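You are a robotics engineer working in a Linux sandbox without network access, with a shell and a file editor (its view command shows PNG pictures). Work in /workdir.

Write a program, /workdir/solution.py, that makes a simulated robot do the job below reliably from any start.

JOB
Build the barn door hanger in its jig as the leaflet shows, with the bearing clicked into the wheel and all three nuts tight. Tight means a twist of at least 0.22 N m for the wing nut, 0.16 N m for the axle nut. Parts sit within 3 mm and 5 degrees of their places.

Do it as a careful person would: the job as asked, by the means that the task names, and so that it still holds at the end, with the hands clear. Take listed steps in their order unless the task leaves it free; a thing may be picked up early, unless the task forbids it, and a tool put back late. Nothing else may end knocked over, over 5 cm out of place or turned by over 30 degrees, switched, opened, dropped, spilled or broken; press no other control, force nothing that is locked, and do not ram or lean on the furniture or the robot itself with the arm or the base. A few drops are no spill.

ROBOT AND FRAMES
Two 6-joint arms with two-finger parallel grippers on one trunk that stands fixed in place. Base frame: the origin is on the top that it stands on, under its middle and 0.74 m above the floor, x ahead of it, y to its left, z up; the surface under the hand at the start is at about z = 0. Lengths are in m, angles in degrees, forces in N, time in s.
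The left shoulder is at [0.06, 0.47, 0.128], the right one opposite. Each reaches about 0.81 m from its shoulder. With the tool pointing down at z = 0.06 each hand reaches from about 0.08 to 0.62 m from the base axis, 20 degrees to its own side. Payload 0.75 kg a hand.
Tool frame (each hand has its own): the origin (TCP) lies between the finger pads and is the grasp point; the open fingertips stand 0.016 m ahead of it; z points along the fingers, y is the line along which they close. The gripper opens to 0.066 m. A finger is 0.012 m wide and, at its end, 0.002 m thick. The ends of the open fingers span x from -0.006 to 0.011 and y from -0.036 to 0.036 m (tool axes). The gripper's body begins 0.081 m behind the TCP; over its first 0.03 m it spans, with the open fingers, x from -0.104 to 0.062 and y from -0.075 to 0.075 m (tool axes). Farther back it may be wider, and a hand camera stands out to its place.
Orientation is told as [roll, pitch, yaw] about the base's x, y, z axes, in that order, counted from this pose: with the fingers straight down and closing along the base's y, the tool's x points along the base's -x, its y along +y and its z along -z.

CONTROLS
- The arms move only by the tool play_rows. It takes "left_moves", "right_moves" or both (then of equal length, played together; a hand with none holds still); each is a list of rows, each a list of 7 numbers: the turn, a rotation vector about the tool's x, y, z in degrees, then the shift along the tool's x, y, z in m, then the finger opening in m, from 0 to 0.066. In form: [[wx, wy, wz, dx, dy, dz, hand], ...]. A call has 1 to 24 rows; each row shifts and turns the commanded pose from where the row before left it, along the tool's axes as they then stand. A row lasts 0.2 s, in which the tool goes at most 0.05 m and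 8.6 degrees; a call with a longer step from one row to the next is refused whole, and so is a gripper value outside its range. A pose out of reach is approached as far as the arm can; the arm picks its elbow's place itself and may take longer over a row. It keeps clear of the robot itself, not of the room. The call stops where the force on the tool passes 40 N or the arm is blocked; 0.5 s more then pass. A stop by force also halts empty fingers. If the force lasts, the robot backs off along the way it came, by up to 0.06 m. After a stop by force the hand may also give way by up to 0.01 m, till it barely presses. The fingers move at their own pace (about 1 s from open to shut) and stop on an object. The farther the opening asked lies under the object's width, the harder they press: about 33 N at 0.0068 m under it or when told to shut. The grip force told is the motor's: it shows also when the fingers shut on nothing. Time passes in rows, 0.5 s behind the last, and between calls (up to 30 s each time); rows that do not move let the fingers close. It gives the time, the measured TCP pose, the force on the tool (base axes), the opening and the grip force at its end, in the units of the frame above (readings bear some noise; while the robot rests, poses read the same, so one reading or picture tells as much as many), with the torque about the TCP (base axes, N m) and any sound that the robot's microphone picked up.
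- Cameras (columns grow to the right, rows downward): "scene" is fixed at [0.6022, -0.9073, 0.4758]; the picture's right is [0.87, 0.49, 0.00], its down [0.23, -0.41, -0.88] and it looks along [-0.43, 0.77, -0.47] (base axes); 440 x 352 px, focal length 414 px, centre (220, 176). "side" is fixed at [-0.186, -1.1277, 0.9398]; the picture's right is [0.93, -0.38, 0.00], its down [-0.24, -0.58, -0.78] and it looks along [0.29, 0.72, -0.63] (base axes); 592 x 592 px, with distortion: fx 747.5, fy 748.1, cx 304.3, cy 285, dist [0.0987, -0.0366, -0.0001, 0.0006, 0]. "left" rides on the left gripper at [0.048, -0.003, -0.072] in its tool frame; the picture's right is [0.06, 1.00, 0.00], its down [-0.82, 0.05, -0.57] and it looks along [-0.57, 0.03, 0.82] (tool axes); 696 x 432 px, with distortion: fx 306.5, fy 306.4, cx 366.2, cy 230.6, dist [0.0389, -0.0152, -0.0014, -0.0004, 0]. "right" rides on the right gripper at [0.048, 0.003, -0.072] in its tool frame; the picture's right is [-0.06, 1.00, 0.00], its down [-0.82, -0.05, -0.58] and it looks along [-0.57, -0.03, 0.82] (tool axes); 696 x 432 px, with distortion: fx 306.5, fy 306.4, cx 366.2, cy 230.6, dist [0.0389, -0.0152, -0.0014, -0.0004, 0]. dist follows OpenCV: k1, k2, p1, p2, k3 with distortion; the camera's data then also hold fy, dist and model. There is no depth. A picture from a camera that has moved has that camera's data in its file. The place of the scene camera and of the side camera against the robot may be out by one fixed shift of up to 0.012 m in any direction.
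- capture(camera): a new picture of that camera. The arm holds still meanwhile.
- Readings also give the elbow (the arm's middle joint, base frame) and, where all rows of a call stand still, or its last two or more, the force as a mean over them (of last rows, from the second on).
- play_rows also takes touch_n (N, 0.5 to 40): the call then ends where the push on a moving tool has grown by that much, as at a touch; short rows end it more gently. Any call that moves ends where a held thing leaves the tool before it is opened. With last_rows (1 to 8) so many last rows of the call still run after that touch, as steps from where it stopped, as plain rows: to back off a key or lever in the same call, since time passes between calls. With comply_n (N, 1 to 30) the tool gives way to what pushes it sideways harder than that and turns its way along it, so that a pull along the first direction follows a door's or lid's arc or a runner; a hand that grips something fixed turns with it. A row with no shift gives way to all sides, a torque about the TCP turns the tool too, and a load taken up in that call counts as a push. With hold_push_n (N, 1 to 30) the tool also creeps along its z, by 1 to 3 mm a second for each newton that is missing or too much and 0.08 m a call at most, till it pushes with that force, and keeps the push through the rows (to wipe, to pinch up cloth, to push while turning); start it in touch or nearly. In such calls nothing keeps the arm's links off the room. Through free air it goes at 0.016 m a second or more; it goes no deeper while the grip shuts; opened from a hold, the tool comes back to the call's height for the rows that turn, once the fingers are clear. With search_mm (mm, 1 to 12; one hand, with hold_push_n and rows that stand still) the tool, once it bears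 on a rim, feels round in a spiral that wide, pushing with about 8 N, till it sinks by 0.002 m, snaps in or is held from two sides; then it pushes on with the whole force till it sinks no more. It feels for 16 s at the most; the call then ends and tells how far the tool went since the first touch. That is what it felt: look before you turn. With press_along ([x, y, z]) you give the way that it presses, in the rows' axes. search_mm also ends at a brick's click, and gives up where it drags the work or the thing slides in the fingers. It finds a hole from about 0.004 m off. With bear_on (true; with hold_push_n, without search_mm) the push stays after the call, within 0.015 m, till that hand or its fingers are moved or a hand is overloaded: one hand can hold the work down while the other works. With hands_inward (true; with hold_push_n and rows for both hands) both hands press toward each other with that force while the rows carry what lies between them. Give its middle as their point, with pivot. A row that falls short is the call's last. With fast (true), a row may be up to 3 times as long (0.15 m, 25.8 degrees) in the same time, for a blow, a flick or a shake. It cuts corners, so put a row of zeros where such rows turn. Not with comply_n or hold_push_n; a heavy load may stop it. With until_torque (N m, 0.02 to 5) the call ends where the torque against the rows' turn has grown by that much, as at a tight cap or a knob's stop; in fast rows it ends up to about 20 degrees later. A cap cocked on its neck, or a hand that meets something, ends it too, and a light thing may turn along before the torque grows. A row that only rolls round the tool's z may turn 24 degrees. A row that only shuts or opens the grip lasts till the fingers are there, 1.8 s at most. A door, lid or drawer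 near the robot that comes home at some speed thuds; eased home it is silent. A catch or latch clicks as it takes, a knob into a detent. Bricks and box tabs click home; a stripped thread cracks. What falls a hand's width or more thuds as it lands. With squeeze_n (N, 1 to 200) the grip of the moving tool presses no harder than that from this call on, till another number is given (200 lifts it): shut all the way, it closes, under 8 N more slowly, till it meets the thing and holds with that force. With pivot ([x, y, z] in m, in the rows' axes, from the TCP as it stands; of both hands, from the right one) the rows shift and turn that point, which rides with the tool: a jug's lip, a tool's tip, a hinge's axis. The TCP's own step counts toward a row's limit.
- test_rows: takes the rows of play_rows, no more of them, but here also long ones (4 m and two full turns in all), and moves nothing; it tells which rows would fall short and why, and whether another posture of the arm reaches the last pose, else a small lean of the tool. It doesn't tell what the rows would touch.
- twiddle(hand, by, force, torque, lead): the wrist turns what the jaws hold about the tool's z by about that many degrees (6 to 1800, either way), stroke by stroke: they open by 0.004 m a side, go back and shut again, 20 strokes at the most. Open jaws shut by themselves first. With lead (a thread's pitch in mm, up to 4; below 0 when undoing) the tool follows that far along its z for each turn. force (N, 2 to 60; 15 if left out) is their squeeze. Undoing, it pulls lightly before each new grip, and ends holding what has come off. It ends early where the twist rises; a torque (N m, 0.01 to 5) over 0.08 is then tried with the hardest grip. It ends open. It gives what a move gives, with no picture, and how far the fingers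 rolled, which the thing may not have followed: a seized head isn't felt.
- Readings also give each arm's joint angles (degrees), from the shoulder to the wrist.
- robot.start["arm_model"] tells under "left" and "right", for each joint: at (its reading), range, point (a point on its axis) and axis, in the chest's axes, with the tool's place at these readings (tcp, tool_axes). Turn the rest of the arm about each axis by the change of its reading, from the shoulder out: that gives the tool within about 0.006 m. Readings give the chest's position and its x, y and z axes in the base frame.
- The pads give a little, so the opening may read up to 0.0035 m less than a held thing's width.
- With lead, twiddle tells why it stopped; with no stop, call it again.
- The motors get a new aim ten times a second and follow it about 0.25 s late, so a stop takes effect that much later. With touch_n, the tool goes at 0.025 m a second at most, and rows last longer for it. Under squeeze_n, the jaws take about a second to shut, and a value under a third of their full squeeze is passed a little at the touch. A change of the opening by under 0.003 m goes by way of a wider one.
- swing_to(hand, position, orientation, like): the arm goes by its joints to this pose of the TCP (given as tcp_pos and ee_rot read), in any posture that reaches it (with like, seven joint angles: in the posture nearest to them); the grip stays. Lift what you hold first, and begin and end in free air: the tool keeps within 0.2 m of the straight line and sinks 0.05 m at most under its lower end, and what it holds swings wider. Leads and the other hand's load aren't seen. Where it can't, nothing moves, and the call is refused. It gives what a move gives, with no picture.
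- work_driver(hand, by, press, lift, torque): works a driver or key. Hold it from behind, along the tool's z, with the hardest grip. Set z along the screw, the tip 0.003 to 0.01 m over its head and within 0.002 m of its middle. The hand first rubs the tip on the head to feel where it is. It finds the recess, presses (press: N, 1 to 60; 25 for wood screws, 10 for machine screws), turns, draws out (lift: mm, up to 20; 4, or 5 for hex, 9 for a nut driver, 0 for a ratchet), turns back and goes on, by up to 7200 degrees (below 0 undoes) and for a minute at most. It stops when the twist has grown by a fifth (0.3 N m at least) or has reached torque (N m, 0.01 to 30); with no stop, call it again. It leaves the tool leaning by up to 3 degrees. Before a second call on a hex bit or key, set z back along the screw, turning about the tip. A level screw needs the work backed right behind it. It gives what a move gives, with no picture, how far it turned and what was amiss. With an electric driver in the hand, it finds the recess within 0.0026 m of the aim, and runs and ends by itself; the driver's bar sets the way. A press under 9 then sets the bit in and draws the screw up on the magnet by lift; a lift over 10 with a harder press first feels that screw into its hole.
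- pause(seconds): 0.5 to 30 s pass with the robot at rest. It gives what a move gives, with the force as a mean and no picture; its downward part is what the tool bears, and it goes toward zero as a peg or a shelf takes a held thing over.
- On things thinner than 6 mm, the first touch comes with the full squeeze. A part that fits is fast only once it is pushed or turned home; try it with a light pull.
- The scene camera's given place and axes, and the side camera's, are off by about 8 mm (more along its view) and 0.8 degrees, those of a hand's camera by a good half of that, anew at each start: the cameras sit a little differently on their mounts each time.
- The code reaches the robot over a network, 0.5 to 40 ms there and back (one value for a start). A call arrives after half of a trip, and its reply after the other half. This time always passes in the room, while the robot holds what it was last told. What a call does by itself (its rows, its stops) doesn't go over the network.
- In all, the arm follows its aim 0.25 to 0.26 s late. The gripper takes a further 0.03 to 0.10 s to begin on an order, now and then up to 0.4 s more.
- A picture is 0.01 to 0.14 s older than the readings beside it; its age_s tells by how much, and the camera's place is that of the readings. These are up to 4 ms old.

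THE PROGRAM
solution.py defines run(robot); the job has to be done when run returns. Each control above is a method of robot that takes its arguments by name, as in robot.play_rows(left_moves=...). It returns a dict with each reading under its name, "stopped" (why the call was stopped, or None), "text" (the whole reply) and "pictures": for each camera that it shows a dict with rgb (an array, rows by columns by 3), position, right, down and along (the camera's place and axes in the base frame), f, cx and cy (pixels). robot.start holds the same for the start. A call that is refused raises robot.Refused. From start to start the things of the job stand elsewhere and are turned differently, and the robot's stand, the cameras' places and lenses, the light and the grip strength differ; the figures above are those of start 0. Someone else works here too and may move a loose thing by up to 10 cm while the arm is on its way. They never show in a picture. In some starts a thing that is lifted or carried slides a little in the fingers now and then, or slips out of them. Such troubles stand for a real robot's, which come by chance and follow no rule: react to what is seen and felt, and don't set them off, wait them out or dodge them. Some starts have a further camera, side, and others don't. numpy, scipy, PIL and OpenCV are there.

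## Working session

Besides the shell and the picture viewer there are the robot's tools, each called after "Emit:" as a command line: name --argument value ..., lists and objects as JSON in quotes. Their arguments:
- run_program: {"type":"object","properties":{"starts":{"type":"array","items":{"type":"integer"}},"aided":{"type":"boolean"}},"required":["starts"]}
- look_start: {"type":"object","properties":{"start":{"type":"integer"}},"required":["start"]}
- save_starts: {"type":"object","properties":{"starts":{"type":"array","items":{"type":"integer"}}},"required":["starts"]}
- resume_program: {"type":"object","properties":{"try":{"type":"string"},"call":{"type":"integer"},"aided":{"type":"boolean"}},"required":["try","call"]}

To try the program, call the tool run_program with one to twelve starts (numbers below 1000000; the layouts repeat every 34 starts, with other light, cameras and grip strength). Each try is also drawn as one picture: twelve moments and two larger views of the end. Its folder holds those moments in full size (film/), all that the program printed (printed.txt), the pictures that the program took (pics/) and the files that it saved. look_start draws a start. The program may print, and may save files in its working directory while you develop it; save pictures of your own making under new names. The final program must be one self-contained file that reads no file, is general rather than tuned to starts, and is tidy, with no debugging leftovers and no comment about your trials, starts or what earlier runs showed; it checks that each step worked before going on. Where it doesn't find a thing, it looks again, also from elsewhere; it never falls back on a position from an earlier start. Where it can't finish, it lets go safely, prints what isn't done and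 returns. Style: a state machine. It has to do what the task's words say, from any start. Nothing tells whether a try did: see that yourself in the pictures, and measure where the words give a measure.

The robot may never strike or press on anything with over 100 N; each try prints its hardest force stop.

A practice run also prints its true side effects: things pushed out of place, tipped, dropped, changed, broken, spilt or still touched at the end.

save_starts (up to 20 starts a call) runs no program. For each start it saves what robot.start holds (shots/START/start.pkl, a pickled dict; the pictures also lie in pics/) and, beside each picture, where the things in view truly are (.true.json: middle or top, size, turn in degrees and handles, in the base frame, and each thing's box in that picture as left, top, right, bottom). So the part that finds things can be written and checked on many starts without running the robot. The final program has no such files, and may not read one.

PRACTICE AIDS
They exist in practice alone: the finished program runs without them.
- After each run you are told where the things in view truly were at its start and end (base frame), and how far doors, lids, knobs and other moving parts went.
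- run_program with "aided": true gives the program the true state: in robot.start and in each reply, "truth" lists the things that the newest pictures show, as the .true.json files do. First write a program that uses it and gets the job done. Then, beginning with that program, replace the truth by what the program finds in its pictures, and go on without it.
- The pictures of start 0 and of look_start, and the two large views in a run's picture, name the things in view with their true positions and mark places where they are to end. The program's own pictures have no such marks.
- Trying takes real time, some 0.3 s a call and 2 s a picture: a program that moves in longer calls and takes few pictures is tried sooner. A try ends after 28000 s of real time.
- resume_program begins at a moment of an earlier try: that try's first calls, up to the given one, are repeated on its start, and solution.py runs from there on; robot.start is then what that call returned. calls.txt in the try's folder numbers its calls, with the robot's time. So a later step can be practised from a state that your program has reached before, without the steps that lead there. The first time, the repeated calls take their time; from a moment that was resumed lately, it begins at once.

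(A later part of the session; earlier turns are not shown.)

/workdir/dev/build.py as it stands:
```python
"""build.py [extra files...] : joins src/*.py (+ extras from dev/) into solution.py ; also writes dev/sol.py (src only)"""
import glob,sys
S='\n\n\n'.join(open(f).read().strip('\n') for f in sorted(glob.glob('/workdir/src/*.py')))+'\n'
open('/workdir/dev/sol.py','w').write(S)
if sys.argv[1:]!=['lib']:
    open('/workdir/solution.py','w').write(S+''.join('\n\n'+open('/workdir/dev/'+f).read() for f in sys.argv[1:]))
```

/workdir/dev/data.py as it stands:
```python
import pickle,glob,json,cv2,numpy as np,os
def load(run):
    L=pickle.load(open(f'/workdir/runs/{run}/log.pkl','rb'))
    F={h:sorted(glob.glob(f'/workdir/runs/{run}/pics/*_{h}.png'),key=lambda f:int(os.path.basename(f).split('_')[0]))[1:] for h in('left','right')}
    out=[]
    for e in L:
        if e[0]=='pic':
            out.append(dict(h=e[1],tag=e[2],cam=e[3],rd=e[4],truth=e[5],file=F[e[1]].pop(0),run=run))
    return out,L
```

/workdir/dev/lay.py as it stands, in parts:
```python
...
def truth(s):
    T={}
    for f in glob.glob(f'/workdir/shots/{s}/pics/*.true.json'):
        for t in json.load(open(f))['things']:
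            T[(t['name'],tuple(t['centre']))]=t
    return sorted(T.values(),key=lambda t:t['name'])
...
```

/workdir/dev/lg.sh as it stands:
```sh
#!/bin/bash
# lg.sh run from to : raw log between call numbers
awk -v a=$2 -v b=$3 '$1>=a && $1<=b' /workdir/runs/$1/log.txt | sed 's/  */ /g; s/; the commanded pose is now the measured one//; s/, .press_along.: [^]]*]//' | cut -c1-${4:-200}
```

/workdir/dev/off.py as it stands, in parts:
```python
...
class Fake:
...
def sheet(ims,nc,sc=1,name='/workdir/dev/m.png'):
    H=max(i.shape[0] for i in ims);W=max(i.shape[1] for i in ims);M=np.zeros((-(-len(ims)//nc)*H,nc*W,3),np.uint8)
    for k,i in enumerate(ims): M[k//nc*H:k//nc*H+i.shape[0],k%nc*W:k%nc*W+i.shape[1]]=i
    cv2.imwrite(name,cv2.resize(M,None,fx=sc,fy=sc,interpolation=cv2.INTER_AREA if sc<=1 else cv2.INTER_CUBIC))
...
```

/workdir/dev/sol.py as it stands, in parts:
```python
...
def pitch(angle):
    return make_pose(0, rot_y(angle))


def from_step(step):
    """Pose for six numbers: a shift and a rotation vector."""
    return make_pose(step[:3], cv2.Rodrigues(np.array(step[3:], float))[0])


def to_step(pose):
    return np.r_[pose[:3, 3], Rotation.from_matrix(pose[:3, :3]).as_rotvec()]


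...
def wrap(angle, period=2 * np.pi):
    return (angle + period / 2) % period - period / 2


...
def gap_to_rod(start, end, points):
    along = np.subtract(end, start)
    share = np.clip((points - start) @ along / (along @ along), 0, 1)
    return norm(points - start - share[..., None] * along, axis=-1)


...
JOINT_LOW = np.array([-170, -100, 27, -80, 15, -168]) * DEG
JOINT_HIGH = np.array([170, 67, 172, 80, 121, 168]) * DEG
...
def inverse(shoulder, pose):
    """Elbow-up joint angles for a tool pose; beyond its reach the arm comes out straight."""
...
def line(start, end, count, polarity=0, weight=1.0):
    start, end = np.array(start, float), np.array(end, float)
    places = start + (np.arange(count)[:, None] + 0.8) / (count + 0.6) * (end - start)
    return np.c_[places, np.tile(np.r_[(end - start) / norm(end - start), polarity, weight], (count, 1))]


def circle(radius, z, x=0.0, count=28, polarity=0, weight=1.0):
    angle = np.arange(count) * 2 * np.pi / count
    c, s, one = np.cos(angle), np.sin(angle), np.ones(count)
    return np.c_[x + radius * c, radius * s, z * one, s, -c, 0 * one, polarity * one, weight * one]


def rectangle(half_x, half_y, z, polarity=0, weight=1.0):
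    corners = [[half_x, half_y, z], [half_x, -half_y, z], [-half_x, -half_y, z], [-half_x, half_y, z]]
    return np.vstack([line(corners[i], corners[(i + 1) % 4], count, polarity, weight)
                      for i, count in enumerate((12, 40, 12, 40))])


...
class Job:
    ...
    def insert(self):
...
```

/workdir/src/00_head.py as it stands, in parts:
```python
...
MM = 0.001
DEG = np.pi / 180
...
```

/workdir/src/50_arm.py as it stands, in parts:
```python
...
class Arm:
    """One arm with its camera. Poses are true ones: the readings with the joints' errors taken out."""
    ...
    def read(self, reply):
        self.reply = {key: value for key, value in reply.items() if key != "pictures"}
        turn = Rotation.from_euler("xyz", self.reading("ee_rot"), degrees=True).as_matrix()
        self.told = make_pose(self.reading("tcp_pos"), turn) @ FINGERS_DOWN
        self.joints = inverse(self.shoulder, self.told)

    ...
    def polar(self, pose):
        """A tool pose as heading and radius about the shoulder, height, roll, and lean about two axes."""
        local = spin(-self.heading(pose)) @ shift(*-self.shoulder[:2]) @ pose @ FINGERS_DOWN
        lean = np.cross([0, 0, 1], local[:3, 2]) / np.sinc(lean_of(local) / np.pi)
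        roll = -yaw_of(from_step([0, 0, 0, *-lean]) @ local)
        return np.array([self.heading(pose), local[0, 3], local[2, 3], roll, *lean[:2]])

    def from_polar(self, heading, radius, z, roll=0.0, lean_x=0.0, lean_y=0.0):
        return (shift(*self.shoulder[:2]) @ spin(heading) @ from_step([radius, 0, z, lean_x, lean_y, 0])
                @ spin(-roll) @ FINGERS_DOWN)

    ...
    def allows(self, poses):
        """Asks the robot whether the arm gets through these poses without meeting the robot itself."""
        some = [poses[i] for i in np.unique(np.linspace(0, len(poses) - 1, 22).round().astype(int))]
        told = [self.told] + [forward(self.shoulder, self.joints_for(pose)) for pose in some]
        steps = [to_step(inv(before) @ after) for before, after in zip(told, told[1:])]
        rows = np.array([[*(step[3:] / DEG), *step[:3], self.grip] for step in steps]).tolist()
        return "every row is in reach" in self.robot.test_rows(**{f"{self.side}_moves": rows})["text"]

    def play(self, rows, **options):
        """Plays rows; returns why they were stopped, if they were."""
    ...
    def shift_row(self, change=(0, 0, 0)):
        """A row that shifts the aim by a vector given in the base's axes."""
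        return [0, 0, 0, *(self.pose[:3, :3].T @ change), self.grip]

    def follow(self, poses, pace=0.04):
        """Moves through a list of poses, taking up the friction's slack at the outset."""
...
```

```bash
cd /workdir/dev && cat > t7.py <<'EOF'
from off import *
run=sys.argv[1];n=int(run.split('start')[1]);side=sys.argv[2];lo,hi=map(int,sys.argv[3:5])
M=pickle.load(open(f'/workdir/runs/{run}/moves.pkl','rb'))
a=Arm(Fake(n),side);C=a.told.copy()
for N,name,k,rd,stop in M:
    rows=k.get(side+'_moves')
    if rows is None: continue
    for r in rows: C=C@from_step(np.r_[r[3:6],np.array(r[:3])*DEG])
    a.read(rd)
    d=wrap(inverse(a.shoulder,C)-a.joints)/DEG
    if lo<=N<=hi and (len(rows)>2 or stop): print(N,len(rows),d,(C[:3,3]-a.told[:3,3])*1e3,(stop or '')[-70:], [x for x in k if 'moves' not in x])
    if stop and 'measured' in stop: C=a.told.copy()
EOF
python3 t7.py 022_start23 left 0 260; python3 t7.py 022_start1 right 0 330
```

```text
1 24 [-0.65  0.95 -1.35  0.59  1.06 -0.39] [ 1.5  -2.66  2.57]  []
2 4 [-1.55  0.75 -1.1   1.48  0.4  -1.05] [ 4.31 -2.92  2.97]  []
4 19 [ 1.26 -0.15 -0.57 -1.33 -0.41  1.  ] [ 0.25 -2.54  2.28]  []
7 3 [ 2.1  -0.24 -1.   -1.7  -0.25  1.32] [ 3.71 -3.44  4.75]  []
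10 3 [ 1.53  0.64 -1.08 -1.01  0.18  0.8 ] [ 3.48 -3.8   1.23]  []
13 3 [ 0.84  0.27 -1.02 -0.46  0.18  0.52] [ 2.68 -1.61  3.29]  []
16 3 [ 0.16  1.53 -1.07 -0.33  0.61  0.05] [ 1.21 -4.92 -2.71]  []
19 3 [-0.47  1.32 -0.91  0.3   0.93 -0.55] [ 0.6  -3.65 -1.8 ]  []
22 3 [-0.48  0.4  -0.88  0.68  0.72 -0.45] [ 0.43 -0.81  2.96]  []
25 3 [-0.48  0.84 -0.93  1.15  0.45 -0.36] [3.46 0.08 1.35]  []
28 3 [-1.24  0.03 -1.22  1.46  0.94 -0.7 ] [-0.03 -1.78  7.21]  []
59 22 [-0.12  1.24 -1.98 -0.24  0.5   0.21] [-0.52 -5.34 -0.72]  []
63 24 [-0.06 -0.77  0.23 -0.53  0.03 -0.27] [-2.61  1.24  5.27]  []
64 3 [-0.24 -0.74  0.27 -0.36 -0.1  -0.38] [-3.52  0.71  4.81]  []
68 15 [ 0.41  0.9  -0.78 -0.51  0.53  0.63] [ 2.01 -1.   -3.48]  []
72 15 [ 0.09  0.85 -0.98 -0.41  0.12  0.66] [ 0.41 -3.72 -2.23]  []
75 21 [-1.57 -0.08 -1.5   1.38  0.13 -1.54] [ 2.89 -2.42  7.84]  []
97 20 [ 0.06  1.2  -1.71  0.04  0.33 -0.19] [ 3.25 -3.07 -2.76]  []
110 16 [ 0.28 -0.84  0.44 -0.67 -0.35  0.91] [0.06 0.38 4.94]  []
131 4 [-0.12 -1.09 -0.38 -0.35  0.04  0.02] [-1.48 -3.04 11.56]  []
133 3 [ 0.18 -0.81  0.41 -0.42 -0.17  0.35] [-0.1   0.88  4.82]  []
138 12 [ 0.01 -0.3   0.26  0.25 -0.07 -0.77] [0.03 1.35 0.55]  []
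154 16 [-0.11  0.85 -0.84 -0.35  0.19  0.05] [-1.1  -3.39 -2.84]  []
174 9 [ 0.17  0.75  0.33 -0.2   0.08  1.05] [-0.03  3.05 -7.93]  ['until_torque']
176 9 [ 0.19  0.49  0.07 -0.5  -0.1  -0.23] [-0.21  0.57 -4.43]  []
177 3 [ 0.11  0.63 -0.3  -0.39  0.62  0.14] [-0.75  1.18 -3.86]  []
178 8 [-0.01  0.64 -0.22 -0.3   0.44  1.07] [-1.35  0.78 -4.28]  ['until_torque']
179 9 [ 0.05  0.42 -0.17 -0.51 -0.09 -0.41] [-1.05 -1.02 -2.68]  []
180 3 [ 0.03  0.54 -0.35 -0.61  0.37  0.3 ] [-1.74 -0.39 -2.82]  []
181 8 [ 0.07  0.42 -0.14 -0.31  0.07  1.12] [-0.44 -0.1  -2.84]  ['until_torque']
182 9 [ 0.09  0.47 -0.25 -0.4  -0.06 -0.42] [-0.24 -1.1  -2.74]  []
183 3 [ 0.1   0.48 -0.3  -0.51  0.17  0.32] [-0.7 -0.6 -2.6]  []
184 8 [ 0.01  0.29  0.05 -0.42 -0.19  1.23] [-1.21 -0.4  -2.73]  ['until_torque']
185 9 [ 0.02  0.33 -0.46 -0.4   0.29 -0.36] [-0.81 -1.3  -0.53]  []
186 3 [ 0.04  0.33 -0.9  -0.4   0.83  0.26] [-0.52 -1.63  1.7 ]  []
187 8 [-0.06  0.2  -0.57 -0.42  0.42  1.09] [-1.43 -1.73  1.08]  ['until_torque']
188 9 [-0.01  0.23 -0.5  -0.31  0.13 -0.5 ] [-0.53 -2.13  0.58]  []
189 3 [ 0.09  0.18 -0.41 -0.42  0.09  0.24] [-0.09 -1.72  0.49]  []
190 8 [ 0.08  0.16 -0.35 -0.31  0.04  0.71] [ 0.1  -1.52  0.37]  ['until_torque']
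191 9 [ 0.11  0.17 -0.32 -0.42 -0.09 -0.22] [ 0.1  -1.82  0.17]  []
192 3 [ 0.12  0.26 -0.37 -0.52 -0.03  0.32] [-0.2  -1.83 -0.35]  []
193 8 [ 0.04  0.24 -0.3  -0.31  0.11  0.76] [-0.4  -1.04 -0.57]  ['until_torque']
194 9 [ 0.07  0.22 -0.28 -0.31  0.02 -0.52] [-0.1  -1.24 -0.47]  []
195 3 [ 0.1   0.33 -0.39 -0.41  0.21  0.15] [-0.19 -0.98 -0.91]  []
196 8 [-0.    0.35 -0.36 -0.2   0.07  0.6 ] [-0.3  -1.38 -1.14]  ['until_torque']
197 9 [ 0.05  0.32 -0.31 -0.41  0.05 -0.39] [-0.6  -1.28 -1.14]  []
198 3 [ 0.03  0.4  -0.39 -0.52  0.15  0.23] [-1.11 -1.41 -1.49]  []
199 8 [ 0.13  0.34 -0.28 -0.31 -0.01  0.86] [ 0.39 -1.01 -1.52]  ['until_torque']
200 9 [ 0.16  0.31 -0.24 -0.4   0.19 -0.68] [ 0.09 -0.21 -1.42]  []
201 3 [ 0.12  0.21 -0.07 -0.52 -0.09 -0.08] [-0.52 -0.55 -1.49]  []
202 8 [ 0.02  0.24 -0.04 -0.31 -0.14  0.95] [-0.72 -0.66 -1.81]  ['until_torque']
203 9 [ 0.06  0.26 -0.13 -0.4   0.12 -0.58] [-0.82 -0.16 -1.61]  []
204 3 [ 0.05  0.23 -0.04 -0.41 -0.04  0.01] [-0.89 -0.3  -1.81]  []
205 8 [ 0.06  0.21 -0.01 -0.31 -0.04  1.08] [-0.49 -0.11 -1.73]  ['until_torque']
206 9 [ 0.09  0.21 -0.21 -0.4   0.26 -0.37] [-0.59 -0.11 -0.73]  []
207 3 [ 0.03  0.13 -0.23 -0.52  0.06  0.42] [-1.16 -1.21  0.06]  []
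208 9 [ 0.11  0.09 -0.14 -0.42  0.01  1.28] [-0.26 -0.71 -0.07]  ['until_torque']
209 9 [ 0.14  0.1  -0.17 -0.52  0.14 -0.35] [-0.36 -0.41  0.03]  []
210 3 [ 0.13  0.   -0.21 -0.52  0.37  0.33] [-0.62 -0.    1.01]  []
211 8 [  0.18   0.11  -0.26  -0.61   0.21 148.42] [-0.33 -0.61  0.38] e grew by the amount asked; the commanded pose is now the measured one ['until_torque']
212 20 [-0.17 -0.    0.05  0.39  0.   45.5 ] [-0.2   0.2  -0.21] e grew by the amount asked; the commanded pose is now the measured one ['until_torque']
216 3 [ 0.17 -0.97  0.3  -0.11 -0.02  0.08] [0.79 1.1  6.45]  []
220 10 [-0.44 -0.19  0.46  0.87 -0.32 -0.49] [-1.36  0.2  -0.75]  []
225 3 [-0.39  0.16  0.    0.79  0.37 -0.96] [-1.49  0.43 -1.33]  []
239 24 [-0.03  0.61 -0.61  0.07 -0.1  -0.48] [ 0.6  -2.35 -2.53]  []
260 9 [ 0.04  0.45  0.38 -0.07  0.42  0.92] [-0.8   3.55 -6.54]  ['until_torque']
3 24 [ 0.64  0.53 -0.86 -0.9   0.17  0.59] [3.26 0.27 2.4 ]  []
31 19 [-0.98 -0.89 -0.46  1.09 -0.09 -0.92] [ 2.66 -0.11  5.76]  []
34 3 [-1.94 -0.91 -1.08  1.32 -0.16 -1.6 ] [5.35 1.65 8.72]  []
37 3 [-1.7   0.33 -1.44  1.02  0.34 -1.51] [4.48 3.03 4.63]  []
40 3 [-1.3  -0.1  -1.21  0.83  0.3  -0.99] [ 3.72 -0.02  5.75]  []
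43 3 [-0.69  0.59 -0.3   0.62  0.06 -0.48] [ 1.96  1.33 -2.  ]  []
46 3 [-0.44 -0.18 -0.21  0.19 -0.07  0.14] [ 1.14 -1.18  1.75]  []
49 3 [ 0.04  0.11 -0.12 -0.13  0.08  0.29] [0.41 0.04 0.16]  []
52 3 [ 0.17  0.49 -0.88 -0.76  0.26  0.53] [ 2.81 -0.66  2.56]  []
55 3 [ 0.74 -0.67 -0.02 -0.84  0.29  0.96] [-2.78  1.07  4.16]  []
59 19 [-0.15  0.4  -0.67  0.57 -0.1  -0.18] [0.6  2.92 0.05]  []
63 24 [ 0.02 -1.04  0.68  0.6  -0.27  0.18] [-3.15 -1.67  3.92]  []
64 3 [ 0.06 -0.8   0.38  0.51 -0.09  0.19] [-2.76 -1.01  3.65]  []
68 15 [-0.41 -0.73  0.64  0.26 -0.13 -0.45] [ 0.16 -3.36  1.5 ]  []
72 14 [-0.02 -0.    0.17  0.43 -0.06 -0.59] [-1.48 -0.07 -0.86]  []
75 18 [ 0.92 -0.83 -0.08 -0.95 -0.4   1.43] [-0.89  1.49  4.45]  []
211 24 [-0.41  0.51 -0.91  0.44  0.1   0.52] [ 2.76  2.67 -0.02]  []
226 24 [-0.39 -0.63  0.18  0.53 -0.2  -0.57] [ 1.5  -0.35  4.46]  []
227 4 [-0.46 -0.43  0.21  0.56 -0.26 -0.35] [ 1.95 -0.54  2.59]  []
245 9 [ 0.27  1.52  0.61  0.73 -0.6   0.55] [ -5.56  -1.29 -15.86]  ['until_torque']
247 9 [ 0.85  0.61  0.26  0.97 -0.48 -0.69] [-9.78  3.31 -6.46]  []
248 3 [ 0.09  0.49 -0.23  0.54  0.25  0.2 ] [-2.43  0.6  -3.03]  []
249 8 [ 0.93  0.28  0.2   1.17 -0.24  0.57] [-11.12   3.69  -3.45]  ['until_torque']
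250 9 [ 0.02  0.29  0.11  0.32 -0.4  -0.45] [-1.02  0.79 -3.05]  []
251 3 [-0.43 -0.18 -0.02  0.43  0.42 -0.25] [ 1.63 -1.88  1.58]  []
252 8 [ 0.52 -0.11  0.25  0.75 -0.18  1.14] [-6.56  2.02 -0.35]  ['until_torque']
253 9 [ 0.11 -0.16  0.28  0.43 -0.42 -0.86] [-2.16  1.02 -0.05]  []
254 3 [-0.27 -0.37 -0.18  0.43  0.57 -0.26] [ 0.62 -0.92  4.  ]  []
255 9 [-0.08 -0.35  0.01  0.43  0.28  1.2 ] [-0.87 -0.32  2.87]  ['until_torque']
256 9 [-0.04 -0.36  0.03  0.43 -0.17 -0.66] [-0.67  1.18  2.87]  []
257 3 [ 0.   -0.46 -0.23  0.43  0.51  0.08] [-1.35  0.48  5.01]  []
258 9 [-0.18 -0.42 -0.1   0.33  0.25  0.56] [ 0.46 -0.02  4.09]  ['until_torque']
259 9 [-0.16 -0.37 -0.15  0.53 -0.19 -0.79] [0.26 1.88 3.79]  []
260 3 [-0.05 -0.24  0.    0.43 -0.15  0.06] [-0.63  1.08  2.  ]  []
261 8 [-0.03 -0.24  0.1   0.43 -0.33  0.99] [-0.82  1.28  1.47]  ['until_torque']
262 9 [-0.04 -0.2   0.06  0.64 -0.07 -0.89] [-1.62  0.78  1.37]  []
263 3 [ 0.05 -0.12  0.16  0.32 -0.34 -0.1 ] [-1.23  0.98  0.16]  []
264 8 [ 0.03 -0.01  0.03  0.54 -0.18  0.81] [-1.72  1.18 -0.06]  ['until_torque']
265 9 [ 0.03 -0.07  0.06  0.43 -0.1  -0.76] [-1.52  0.68  0.24]  []
266 3 [-0.02 -0.01  0.18  0.43 -0.36 -0.41] [-1.05  0.76 -0.79]  []
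267 8 [ 0.04  0.01  0.06  0.43 -0.14  0.46] [-1.54  0.76 -0.41]  ['until_torque']
268 9 [ 0.03 -0.01  0.07  0.43 -0.05 -0.64] [-1.64  0.46 -0.31]  []
269 3 [ 0.02 -0.05  0.23  0.43 -0.26  0.05] [-1.6   0.36 -0.75]  []
270 9 [-0.01  0.12  0.05  0.43 -0.15  0.48] [-1.19  0.56 -1.27]  ['until_torque']
271 9 [-0.01  0.1  -0.27  0.43  0.07 -0.33] [-0.89  1.46  0.43]  []
272 3 [-0.01  0.15 -0.38  0.54  0.24  0.03] [-1.21  1.47  0.58]  []
273 8 [-0.03  0.14 -0.28  0.43  0.07  0.83] [-0.7   1.37  0.15]  ['until_torque']
274 9 [-0.03  0.08 -0.16  0.54 -0.23 -0.8 ] [-0.9   1.97  0.05]  []
275 3 [ 0.04  0.08 -0.07  0.32 -0.2  -0.17] [-0.94  1.4  -0.34]  []
276 8 [ 0.04  0.14 -0.08  0.54 -0.12  0.63] [-1.73  1.4  -0.76]  ['until_torque']
277 9 [ 0.06  0.14 -0.09  0.43  0.05 -0.72] [-1.73  0.8  -0.76]  []
278 3 [ 0.02  0.16  0.02  0.43 -0.07 -0.25] [-1.5   0.49 -1.46]  []
279 8 [ 0.03  0.09  0.14  0.42 -0.19  1.09] [-1.59  0.39 -1.48]  ['until_torque']
280 9 [ 0.05  0.09  0.06  0.43 -0.34 -0.7 ] [-1.39  1.39 -1.08]  []
281 3 [ 0.03  0.21 -0.13  0.54 -0.27 -0.35] [-1.36  1.99 -1.17]  []
282 8 [  0.03   0.26  -0.08   0.9   -0.42 154.23] [-2.45  2.59 -1.89] e grew by the amount asked; the commanded pose is now the measured one ['until_torque']
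283 20 [-0.06  0.03 -0.    0.02  0.13 45.94] [ 0.21 -0.6  -0.21] e grew by the amount asked; the commanded pose is now the measured one ['until_torque']
287 3 [ 0.19 -0.98  0.3  -0.33  0.2  -0.19] [-1.08 -1.31  6.62]  []
291 18 [-0.11  0.61 -0.92 -0.35  0.01  0.21] [ 3.87  1.58 -0.73]  []
296 4 [-0.11  0.7   0.08 -0.58 -0.16  0.39] [ 2.1  -2.13 -6.93]  []
306 10 [ 0.18 -0.42  0.31 -0.32 -0.09  0.13] [-0.75 -0.91  1.38]  []
323 3 [ 0.27 -0.5   0.3  -0.29  0.19  0.34] [-1.63 -1.55  1.63]  []
327 6 [ 0.53  0.11 -0.07 -0.24  0.59  0.04] [-1.95 -0.87 -0.15]  []
```

```bash
cd /workdir && grep -h "search_mm" runs/022_*/log.txt | sed "s/'press_along[^]]*]//" | cut -c1-330 | sed 's/{.hold_push_n.: 8, .search_mm.: 4, }//' | head -40; echo; dev/lg.sh 022_start8 308 316 260; dev/lg.sh 022_start10 443 450 260
```

```text
167 188s r insert 2 | 61.0 -140.6 60.1 | -1.9 0.6 -159.7 |F 0 2 2 |T 0.00 |g 15.4 24  {'stopped': 'stopped in row 2 (right hand): it sank and bears again, or is held from two sides; the commanded pose is now the measured one', 'the right tool went since the first touch': '[-0.0015, -0.0016, -0
164 179s l insert 2 | 244.1 2.6 59.4 | -4.0 0.4 44.0 |F 1 -1 -0 |T 0.07 |g 15.4 33  {'stopped': 'stopped in row 2 (left hand): it sank and bears again, or is held from two sides; the commanded pose is now the measured one', 'the left tool went since the first touch': '[-0.0001, 0.0031, -0.0089
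133 154s l insert 2 | 188.9 -24.8 43.0 | -0.4 -7.5 -93.9 |F 1 -3 1 |T 0.02 |g 53.5 31  {'stopped': 'stopped in row 2 (left hand): it sank and bears again, or is held from two sides; the commanded pose is now the measured one', 'the left tool went since the first touch': '[-0.0021, 0.0052, -0.0

308 # fit sight_studs sup 0.85 n 121 [ 0.78 0.08 -0.75 -0.11 0.28 0.03]
308 # fit sight_studs sup 0.48 n 62 [ 0.03 -0.17 0. -0. 0. 0. ]
308 # fit find_on_stud sup 0.59 n 97 [ 0.09 0.03 0.26 -0. 0. -0.27]
308 # height 37.3
308 # TRUE wing nut [0.245, 0.005, 0.046] [0.036, 0.056] yaw -174 tilt 0
308 # TRUE wing nut [0.245, -0.075, 0.046] [0.036, 0.056] yaw -124 tilt 0
308 # STATE CHOOSE spacer cpu 8
309 434s l park<use<first_allowed 24 | 391.4 424.0 269.3 | -0.9 1.4 85.5 |F 9 -2 4 |T 0.13 |g 65.7 0 
310 435s l park<use<first_allowed 5 | 325.6 516.1 313.8 | -0.5 1.6 101.1 |F 7 0 4 |T 0.04 |g 65.7 0 
311 allows<first_allowed<choose test_rows right hand would fall short: row 18, 20 (row 18: the arm would meet the robot's body; short by 0.008 m and 0.0 degrees; no clear posture reaches the last pose from here; it does with the tool turned b
312 allows<first_allowed<choose test_rows right hand would fall short: row 18, 20 (row 18: the arm would meet the robot's body; short by 0.01 m and 1.0 degrees; no clear posture reaches the last pose from here; it does with the tool turned by
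313 allows<first_allowed<choose test_rows right hand would fall short: row 17, 18, 20 (row 17: the arm would meet the robot's body; short by 0.016 m and 0.0 degrees; no clear posture reaches the last pose from here)
314 allows<first_allowed<choose test_rows right hand would fall short: row 18, 20 (row 18: the arm would meet the robot's body; short by 0.019 m and 2.0 degrees; no clear posture reaches the last pose from here)
315 allows<first_allowed<choose test_rows right hand would fall short: row 16, 17, 18, 20 (row 16: the arm would meet the robot's body; short by 0.012 m and 1.0 degrees; no clear posture reaches the last pose from here)
316 allows<first_allowed<choose test_rows right hand would fall short: row 18, 19, 21 (row 18: the arm would meet the robot's body; short by 0.015 m and 3.0 degrees; no clear posture reaches the last pose from here)
316 # plan left cost 0.96 [-70.85 573.13 70. -99.93 0. 0. ] stroke 220
316 # STATE SURVEY spacer cpu 8
443 # fit sight_studs sup 0.76 n 184 [ 0.44 -0.05 -0.8 -0.01 0. 0.07]
443 # fit sight_studs sup 0.75 n 63 [-0.08 -0.12 -0. 0. 0. -0. ]
443 # fit find_on_stud sup 0.64 n 145 [ 0.16 -0.13 0.39 0. 0. 0. ]
443 # height 35.4
443 # TRUE ball bearing [0.144, -0.156, 0.041] [0.036, 0.045] yaw -61 tilt 0
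443 # STATE CHOOSE washer cpu 11
444 allows<first_allowed<choose test_rows right hand would fall short: row 8, 9, 10 (row 8: the arm would meet the robot's body; short by 0.025 m and 9.0 degrees; no clear posture reaches the last pose from here)
445 allows<first_allowed<choose test_rows right hand would fall short: row 17, 18, 19, 21 (row 17: the arm would meet the robot's body; short by 0.011 m and 6.0 degrees; no clear posture reaches the last pose from here)
446 allows<first_allowed<choose test_rows right hand would fall short: row 8, 9, 10 (row 8: the arm would meet the robot's body; short by 0.021 m and 7.0 degrees; no clear posture reaches the last pose from here)
447 allows<first_allowed<choose test_rows right hand would fall short: row 8, 9, 10, 11 (row 8: the arm would meet the robot's body; short by 0.005 m and 2.0 degrees; no clear posture reaches the last pose from here)
448 allows<first_allowed<choose test_rows right hand would fall short: row 15, 16, 17, 19 (row 15: the arm would meet the robot's body; short by 0.007 m and 3.0 degrees; no clear posture reaches the last pose from here)
449 allows<first_allowed<choose test_rows right hand would fall short: row 8, 9, 10 (row 8: the arm would meet the robot's body; short by 0.017 m and 6.0 degrees; no clear posture reaches the last pose from here)
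450 580s r park<choose 21 | 326.5 -513.4 315.7 | 2.4 0.2 -7.7 |F -7 2 -7 |T -0.02 |g 65.8 0 
450 # plan right cost 0.00 [ 74.41 327.18 85. -0.13 0. 0. ] stroke 0
450 # STATE SURVEY washer cpu 11
```

View /workdir/runs/022_start7/film.png

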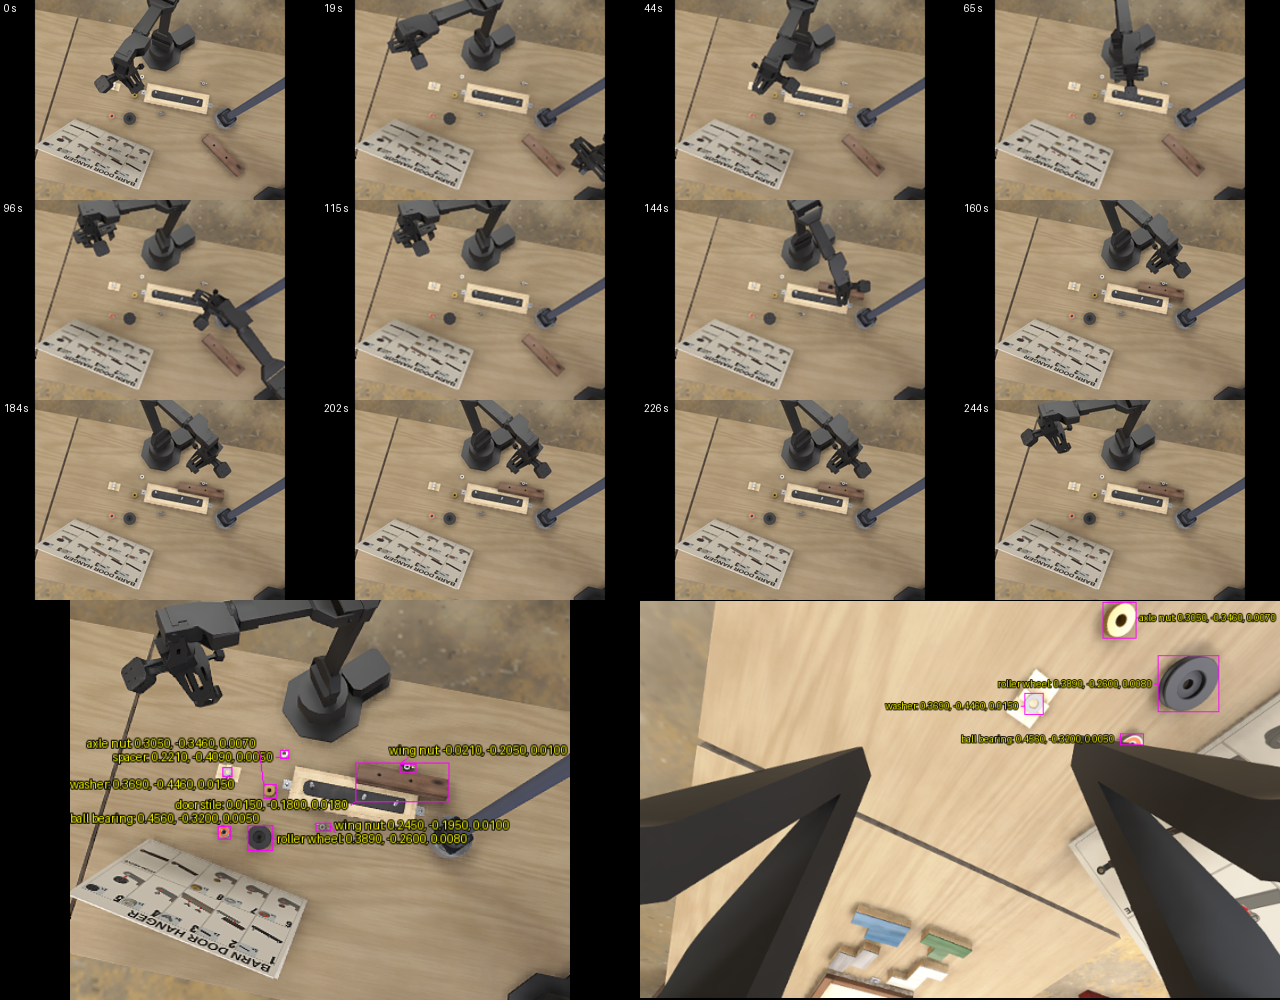

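```bash
cd /workdir && cat > dev/x.py <<'EOF'
def main(robot):
    import re
    a=Arm(robot,'right');rng=np.random.default_rng(0);out=[]
    a.follow([a.from_polar(45*DEG,.25,.2)])
    a.grip=.034;a.play([a.shift_row()]*2)
    while len(out)<1100:
        P=a.from_polar(rng.uniform(10,100)*DEG,rng.uniform(.085,.19),rng.choice([.02,.03,.06,.09]),rng.uniform(-165,165)*DEG)@pitch(rng.choice([0,1,1])*rng.uniform(-40,40)*DEG)
        j=inverse(a.shoulder,P)
        if (j<JOINT_LOW).any() or (j>JOINT_HIGH).any(): continue
        Q=a.from_polar(*(a.polar(P)*[1,0,0,1,0,0]+[0,.25,.12,0,0,0]))
        rows=[[*(s[3:]/DEG),*s[:3],a.grip] for s in (to_step(inv(a.told)@Q),to_step(inv(Q)@P))]
        t=robot.r.test_rows(right_moves=np.array(rows).tolist())['text'];out.append((P,t))
    pickle.dump(out,open('self.pkl','wb'))
EOF
python3 dev/build.py h.py x.py
```

```text
(no output)
```

Emit:
run_program --starts '[8]' --aided true

```text
start 8: the program ran to its end; ended at 29 s after 1102 calls; force stops 0; side effects: none; picture: runs/023_start8/film.png
truly, at the start (base frame, m): door stile middle [0.421, 0.004, 0.01], turned -46.0 degrees; spacer middle [0.104, -0.362, 0.005], turned -157.0 degrees; roller wheel middle [0.343, -0.173, 0.008], turned -49.0 degrees; washer middle [0.245, -0.425, 0.015], turned -90.0 degrees; wing nut middle [0.353, 0.255, 0.01], turned -164.0 degrees; wing nut middle [0.191, 0.304, 0.01], turned 58.0 degrees; ball bearing middle [0.198, -0.329, 0.005], turned 95.0 degrees; axle nut middle [0.317, -0.4, 0.007], turned 119.0 degrees; hanger strap middle [0.245, -0.099, 0.039], turned -90.0 degrees; leaflet middle [0.555, -0.402, 0.133], turned -104.0 degrees
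truly, at the end (base frame, m): door stile middle [0.421, 0.004, 0.01], turned -46.0 degrees; spacer middle [0.104, -0.362, 0.005], turned -157.0 degrees; roller wheel middle [0.343, -0.173, 0.008], turned -49.0 degrees; washer middle [0.245, -0.425, 0.015], turned -90.0 degrees; wing nut middle [0.353, 0.255, 0.01], turned -164.0 degrees; wing nut middle [0.191, 0.304, 0.01], turned 58.0 degrees; ball bearing middle [0.198, -0.329, 0.005], turned 95.0 degrees; axle nut middle [0.317, -0.4, 0.007], turned 119.0 degrees; hanger strap middle [0.245, -0.099, 0.039], turned -90.0 degrees; leaflet middle [0.555, -0.402, 0.133], turned -104.0 degrees
```

```bash
cd /workdir/dev && cat > t8.py <<'EOF'
from off import *
import re
D=pickle.load(open('/workdir/runs/023_start8/self.pkl','rb'));a=Arm(Fake(8),'right')
print(Counter(re.sub(r'[-\d.]+','#',t)[:90] for _,t in D).most_common(5))
ok=np.array(['every row' in t for _,t in D]);Pl=np.array([a.polar(P) for P,_ in D]);J=np.array([inverse(a.shoulder,P) for P,_ in D])
print(ok.mean())
ims=[]
for lo,hi in((-41,-20),(-20,-3),(-3,3),(3,15),(15,41)):
  for zl,zh in((0,.04),(.04,1)):
    im=np.full((240,370,3),255,np.uint8)
    for p,k in zip(Pl,ok):
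        if lo<=p[5]/DEG<hi and zl<p[2]<zh: cv2.circle(im,(int(p[3]/DEG+185),int(230-(p[1]-.085)*2000)),3,(0,170,0) if k else (0,0,255),-1)
    cv2.putText(im,f'lean_y {lo}..{hi} z{zl}',(2,12),0,.42,(0,0,0),1);cv2.rectangle(im,(0,0),(369,239),(0,0,0));ims.append(im)
sheet(ims[::2]+ims[1::2],5,.75)
EOF
python3 t8.py
```

```text
[("right hand would fall short: row # (row #: the arm would meet the robot's body; short by #", 611), ('every row is in reach', 455), ('right hand would fall short: row #, # (row #: joint # at its end (# is at the shoulder); s', 34)]
0.41363636363636364
```

View /workdir/dev/m.png

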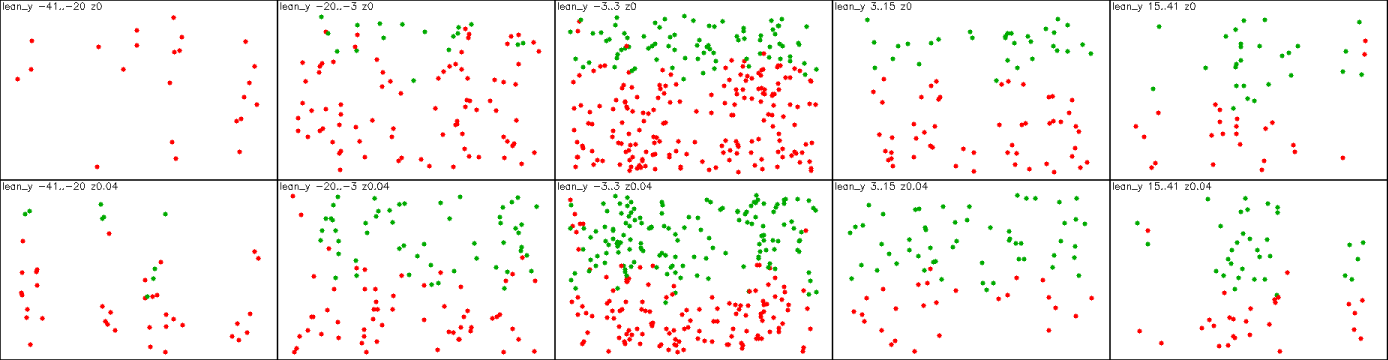

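```bash
cd /workdir/dev && cat >> t8.py <<'EOF'
for i in np.argsort(np.where(ok&(Pl[:,2]<.04),Pl[:,1],9))[:25]: print(Pl[i]/[DEG,MM,MM,DEG,DEG,DEG],J[i]/DEG)
print()
for i in np.argsort(np.where(ok&(Pl[:,2]>.04),Pl[:,1],9))[:8]: print(Pl[i]/[DEG,MM,MM,DEG,DEG,DEG],J[i]/DEG)
print([t for _,t in D if 'turned' in t][:3])
sh=np.array([float((re.findall(r'short by ([\d.]+) m',t) or [0])[0]) for _,t in D]);body=np.array(['body' in t[:100] for _,t in D])
ims=[]
for z in(.02,.03,.06,.09):
    im=np.full((440,440,3),255,np.uint8)
    for (P,_),p,k,b in zip(D,Pl,ok,body):
        if abs(p[2]-z)<.002 and p[5]>-3*DEG and (k or b):
            d=P[:2,3]-a.shoulder[:2];cv2.circle(im,(int(60+d[0]*2000),int(420-d[1]*2000)),3,(0,170,0) if k else (0,0,255),-1 if p[5]>10*DEG else 1)
    for q in((.104,-.362),(.145,-.375)): cv2.drawMarker(im,(int(60+(q[0]-.06)*2000),int(420-(q[1]+.47)*2000)),(255,0,0))
    cv2.circle(im,(60,420),200,(0,0,0));ims.append(im)
sheet(ims,4,.75)
EOF
python3 t8.py; grep -h "turned b" ../runs/022_start8/log.txt | head -1; python3 - <<'EOF'
import sys;sys.path.insert(0,'/workdir/dev')
from lay import *
import numpy as np
EOF
sed -n 1,12p lay.py | cut -c1-200
```

```text
[("right hand would fall short: row # (row #: the arm would meet the robot's body; short by #", 611), ('every row is in reach', 455), ('right hand would fall short: row #, # (row #: joint # at its end (# is at the shoulder); s', 34)]
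0.41363636363636364
[ 40.09 127.59  20.   -20.36 -10.66  28.73] [ 49.11  -2.95 145.65  -6.22  67.57  -7.4 ]
[ 45.3  132.57  20.     7.83   4.03  29.29] [ 41.96  -2.58 144.6    2.4   67.48   2.99]
[ 29.29 134.18  30.    -1.94  -1.18  34.68] [ 30.18   0.01 141.13  -0.62  73.56  -0.69]
[  17.74  140.86   20.   -127.67   26.72   20.63] [  -5.09   -1.63  145.84   17.3    66.95 -161.76]
[ 45.99 142.57  20.    -6.93  -1.96  16.15] [ 47.94 -11.91 149.62  -1.63  58.51  -3.93]
[ 89.41 142.7   20.   -16.04  -6.66  23.18] [ 95.24  -5.68 145.72  -4.63  63.81  -7.3 ]
[ 59.29 143.66  30.    26.32  15.31  30.94] [ 47.72   0.3  140.63   8.68  72.88   9.66]
[ 50.1  146.3   20.    33.3    8.95  13.63] [ 41.04 -12.4  150.11   7.86  57.47  19.13]
[ 45.98 146.41  20.    -3.12   0.25  -4.58] [ 45.59 -28.94 160.78   0.41  43.59  -3.79]
[ 39.42 147.34  20.   -13.45   0.     0.  ] [ 39.42 -24.68 157.93   0.    46.75 -13.45]
[ 35.08 149.64  30.    56.17  27.01  18.1 ] [ 12.02  -4.02 144.92  18.43  68.25  21.77]
[ 48.27 150.12  30.   148.15  -1.69   2.72] [ 50.38 -23.81 154.84  -2.02  51.77 151.55]
[ 55.73 150.46  30.   150.76 -13.62  24.34] [ 66.86  -4.13 142.67  -9.    68.42 167.21]
[ 56.41 151.26  30.    12.92   0.     0.  ] [ 56.41 -25.93 156.21   0.    49.72  12.92]
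[ 50.64 152.46  20.   125.36 -25.28  17.94] [ 72.23  -2.48 145.26 -18.04  65.07 158.67]
[ 81.6  152.56  20.   -82.72   0.     0.  ] [ 81.6  -23.4  157.05   0.    46.35 -82.72]
[ 29.84 153.75  30.   163.95   0.     0.  ] [ 29.84 -25.31 155.79   0.    49.52 163.95]
[ 69.77 154.33  30.    27.03   0.     0.  ] [ 69.77 -25.17 155.7    0.    49.47  27.03]
[ 66.95 154.37  20.   -78.44   0.     0.  ] [ 66.95 -22.97 156.75   0.    46.22 -78.44]
[  63.16  154.52   20.   -128.77   12.71   10.21] [  50.19  -12.6   150.3    12.12   55.83 -149.76]
[ 46.56 154.86  30.    62.    23.4   12.45] [ 24.75  -8.78 147.28  18.75  63.63  28.51]
[ 10.34 154.93  30.   -57.2  -23.98  15.45] [ 31.55  -6.43 145.63 -17.95  65.62 -24.93]
[ 67.96 154.99  20.   -28.19   0.     0.  ] [ 67.96 -22.82 156.64   0.    46.18 -28.19]
[ 99.96 155.03  30.   -17.51  -7.15  22.68] [105.93  -5.85 142.9   -5.05  66.39  -8.56]
[  10.35  155.14   20.   -147.52   -1.87   -2.95] [  12.94  -25.17  158.36   -2.89   43.99 -142.91]

[ 66.63 118.23  90.   -37.88   0.     0.  ] [ 66.63 -44.19 152.6    0.    71.6  -37.88]
[ 34.08 122.42  90.    11.04  -3.98 -20.41] [ 48.5  -63.9  160.9   -9.74  64.4   28.23]
[ 79.05 123.17  90.    37.55  22.09  28.74] [ 60.68 -13.05 140.51  11.22  87.3   15.14]
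[ 70.45 123.96  90.   153.19   0.     0.  ] [ 70.45 -42.58 151.91   0.    70.67 153.19]
[ 47.88 124.73  90.   -24.1    0.     0.  ] [ 47.88 -42.36 151.81   0.    70.55 -24.1 ]
[ 71.16 125.05  90.   163.98  -0.63   2.18] [ 72.11 -40.17 150.84  -0.62  71.52 165.13]
[ 71.96 125.84  90.    73.09   0.     0.  ] [ 71.96 -42.06 151.68   0.    70.38  73.09]
[ 25.03 126.53  90.    20.26   2.17   5.88] [ 22.09 -36.23 149.08   1.95  73.15  16.66]
['right hand would fall short: row 1, 2 (row 1: joint 6 at its end (1 is at the shoulder); short by 0.032 m and 32.0 degrees; no clear posture reaches the last pose from here; it does with the tool turned by [-20.0, -21.0, 6.0] degrees about the base axes)', "right hand would fall short: row 2 (row 2: the arm would meet the robot's body; short by 0.012 m and 1.0 degrees; no clear posture reaches the last pose from here; it does with the tool turned by [-14.0, 4.0, -2.0] degrees about the base axes)", "right hand would fall short: row 2 (row 2: the arm would meet the robot's body; short by 0.013 m and 1.0 degrees; no clear posture reaches the last pose from here; it does with the tool turned by [-15.0, 1.0, 2.0] degrees about the base axes)"]
311 allows<first_allowed<choose test_rows right hand would fall short: row 18, 20 (row 18: the arm would meet the robot's body; short by 0.008 m and 0.0 degrees; no clear posture reaches the last pose from here; it does with the tool turned b
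import json,glob,pickle,numpy as np
def truth(s):
    T={}
    for f in glob.glob(f'/workdir/shots/{s}/pics/*.true.json'):
        for t in json.load(open(f))['things']:
            T[(t['name'],tuple(t['centre']))]=t
    return sorted(T.values(),key=lambda t:t['name'])
if __name__=='__main__':
    names=set()
    for s in range(40): names|={t['name'] for t in truth(s)}
    for n in sorted(names):
        print('==',n)
```

View /workdir/dev/m.png

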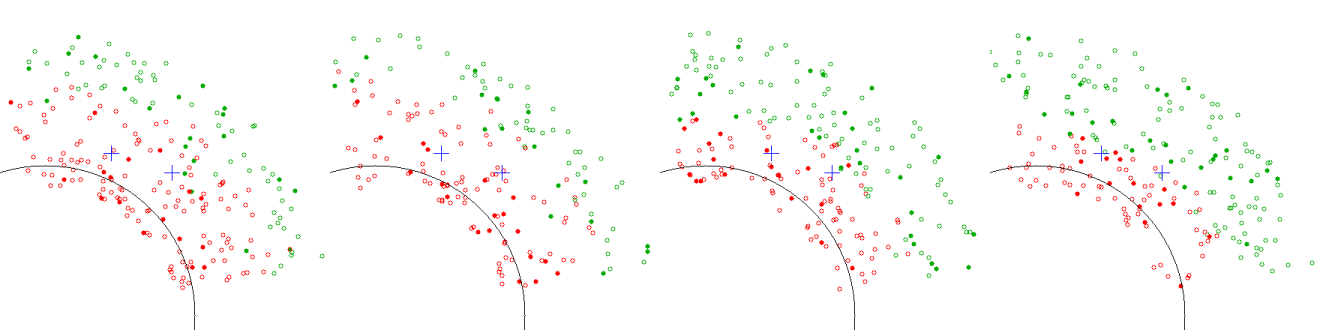

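```bash
cd /workdir/dev && cat > t8.py <<'EOF'
from off import *
from lay import truth
import re
D=pickle.load(open('/workdir/runs/023_start8/self.pkl','rb'));a=Arm(Fake(8),'right')
D=[(P,t) for P,t in D if 'joint' not in t[:90]]
ok=np.array(['every row' in t for _,t in D]);T=np.array([P for P,_ in D]);S=a.shoulder*[1,1,0]
res=[]
for d0 in np.arange(-.01,.1,.005):
  for d1 in (d0,.1,.15,.2):
    pts=T[:,None,:3,3]-np.linspace(d0,d1,12)[:,None]*T[:,None,:3,2]-S
    for z0 in np.arange(-.03,.09,.01):
      for z1 in np.arange(z0,.13,.01):
        g=gap_to_rod(np.array([0,0,z0]),np.array([0,0,z1+1e-4]),pts).min(1);o=np.argsort(g)
        err=np.cumsum(ok[o])+((~ok).sum()-np.cumsum(~ok[o]));i=err.argmin();res.append((err[i],d0,d1,z0,z1,g[o][i]))
for r in sorted(res)[:8]: print(np.round(r,4).tolist())
for s in range(34):
    for t in truth(s):
        for sy in(-1,1):
            r=norm(np.array(t['centre'][:2])-[.06,.47*sy])
            if r<.19: print(s,t['name'],sy,'%.3f'%r,end='; ')
EOF
python3 t8.py
```

```text
[74.0, 0.05, 0.05, -0.03, 0.03, 0.1652]
[74.0, 0.05, 0.05, -0.02, 0.03, 0.1652]
[74.0, 0.05, 0.05, -0.01, 0.03, 0.1652]
[74.0, 0.05, 0.05, 0.0, 0.03, 0.1652]
[74.0, 0.05, 0.05, 0.01, 0.03, 0.1652]
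[74.0, 0.05, 0.05, 0.02, 0.03, 0.1652]
[74.0, 0.05, 0.05, 0.03, 0.03, 0.1652]
[74.0, 0.05, 0.1, -0.03, 0.03, 0.1652]
0 roller wheel -1 0.177; 0 washer -1 0.142; 3 washer -1 0.142; 4 washer -1 0.146; 5 spacer -1 0.117; 6 washer -1 0.142; 7 spacer -1 0.172; 8 spacer -1 0.117; 9 washer -1 0.142; 10 washer -1 0.127; 12 washer -1 0.142; 14 washer -1 0.142; 15 washer -1 0.142; 16 washer -1 0.142; 17 ball bearing -1 0.188; 20 washer -1 0.142; 21 washer -1 0.142; 23 axle nut -1 0.190; 23 washer -1 0.136; 24 roller wheel -1 0.140; 24 washer -1 0.135; 25 washer -1 0.142; 26 spacer 1 0.186; 27 washer -1 0.142; 28 washer -1 0.121; 29 ball bearing 1 0.185; 31 washer -1 0.142; 32 axle nut -1 0.143; 33 roller wheel -1 0.153; 
```

```bash
cd /workdir/dev && cat > t8.py <<'EOF'
from off import *
from scipy.optimize import minimize
import re
D=pickle.load(open('/workdir/runs/023_start8/self.pkl','rb'));a=Arm(Fake(8),'right')
D=[(P,t) for P,t in D if 'joint' not in t[:90]]
ok=np.array(['every row' in t for _,t in D]);T=np.array([P for P,_ in D]);S=a.shoulder*[1,1,0]
Pl=np.array([a.polar(P) for P in T]);sh=np.array([float((re.findall(r'short by ([\d.]+) m',t) or [0])[0]) for _,t in D])
up=(abs(Pl[:,4:]).max(1)<1e-3)
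ims=[]
for z in(.02,.03,.06,.09):
  for col,sc,of in((0,3.4,0),(3,1,180)):
    im=np.full((240,360,3),255,np.uint8)
    for p,k,s in zip(Pl[up],ok[up],sh[up]):
        if abs(p[2]-z)<.002: cv2.circle(im,(int(p[col]/DEG*sc+of),int(230-(p[1]+s-.085)*2000)),3,(0,170,0) if k else (0,0,255),-1)
    cv2.putText(im,f'z{z} col{col}',(2,12),0,.42,(0,0,0),1);cv2.rectangle(im,(0,0),(359,239),(0,0,0));cv2.line(im,(0,120),(360,120),(200,200,200));ims.append(im)
sheet(ims[::2]+ims[1::2],4,.9)
EOF
python3 t8.py
```

```text
(no output)
```

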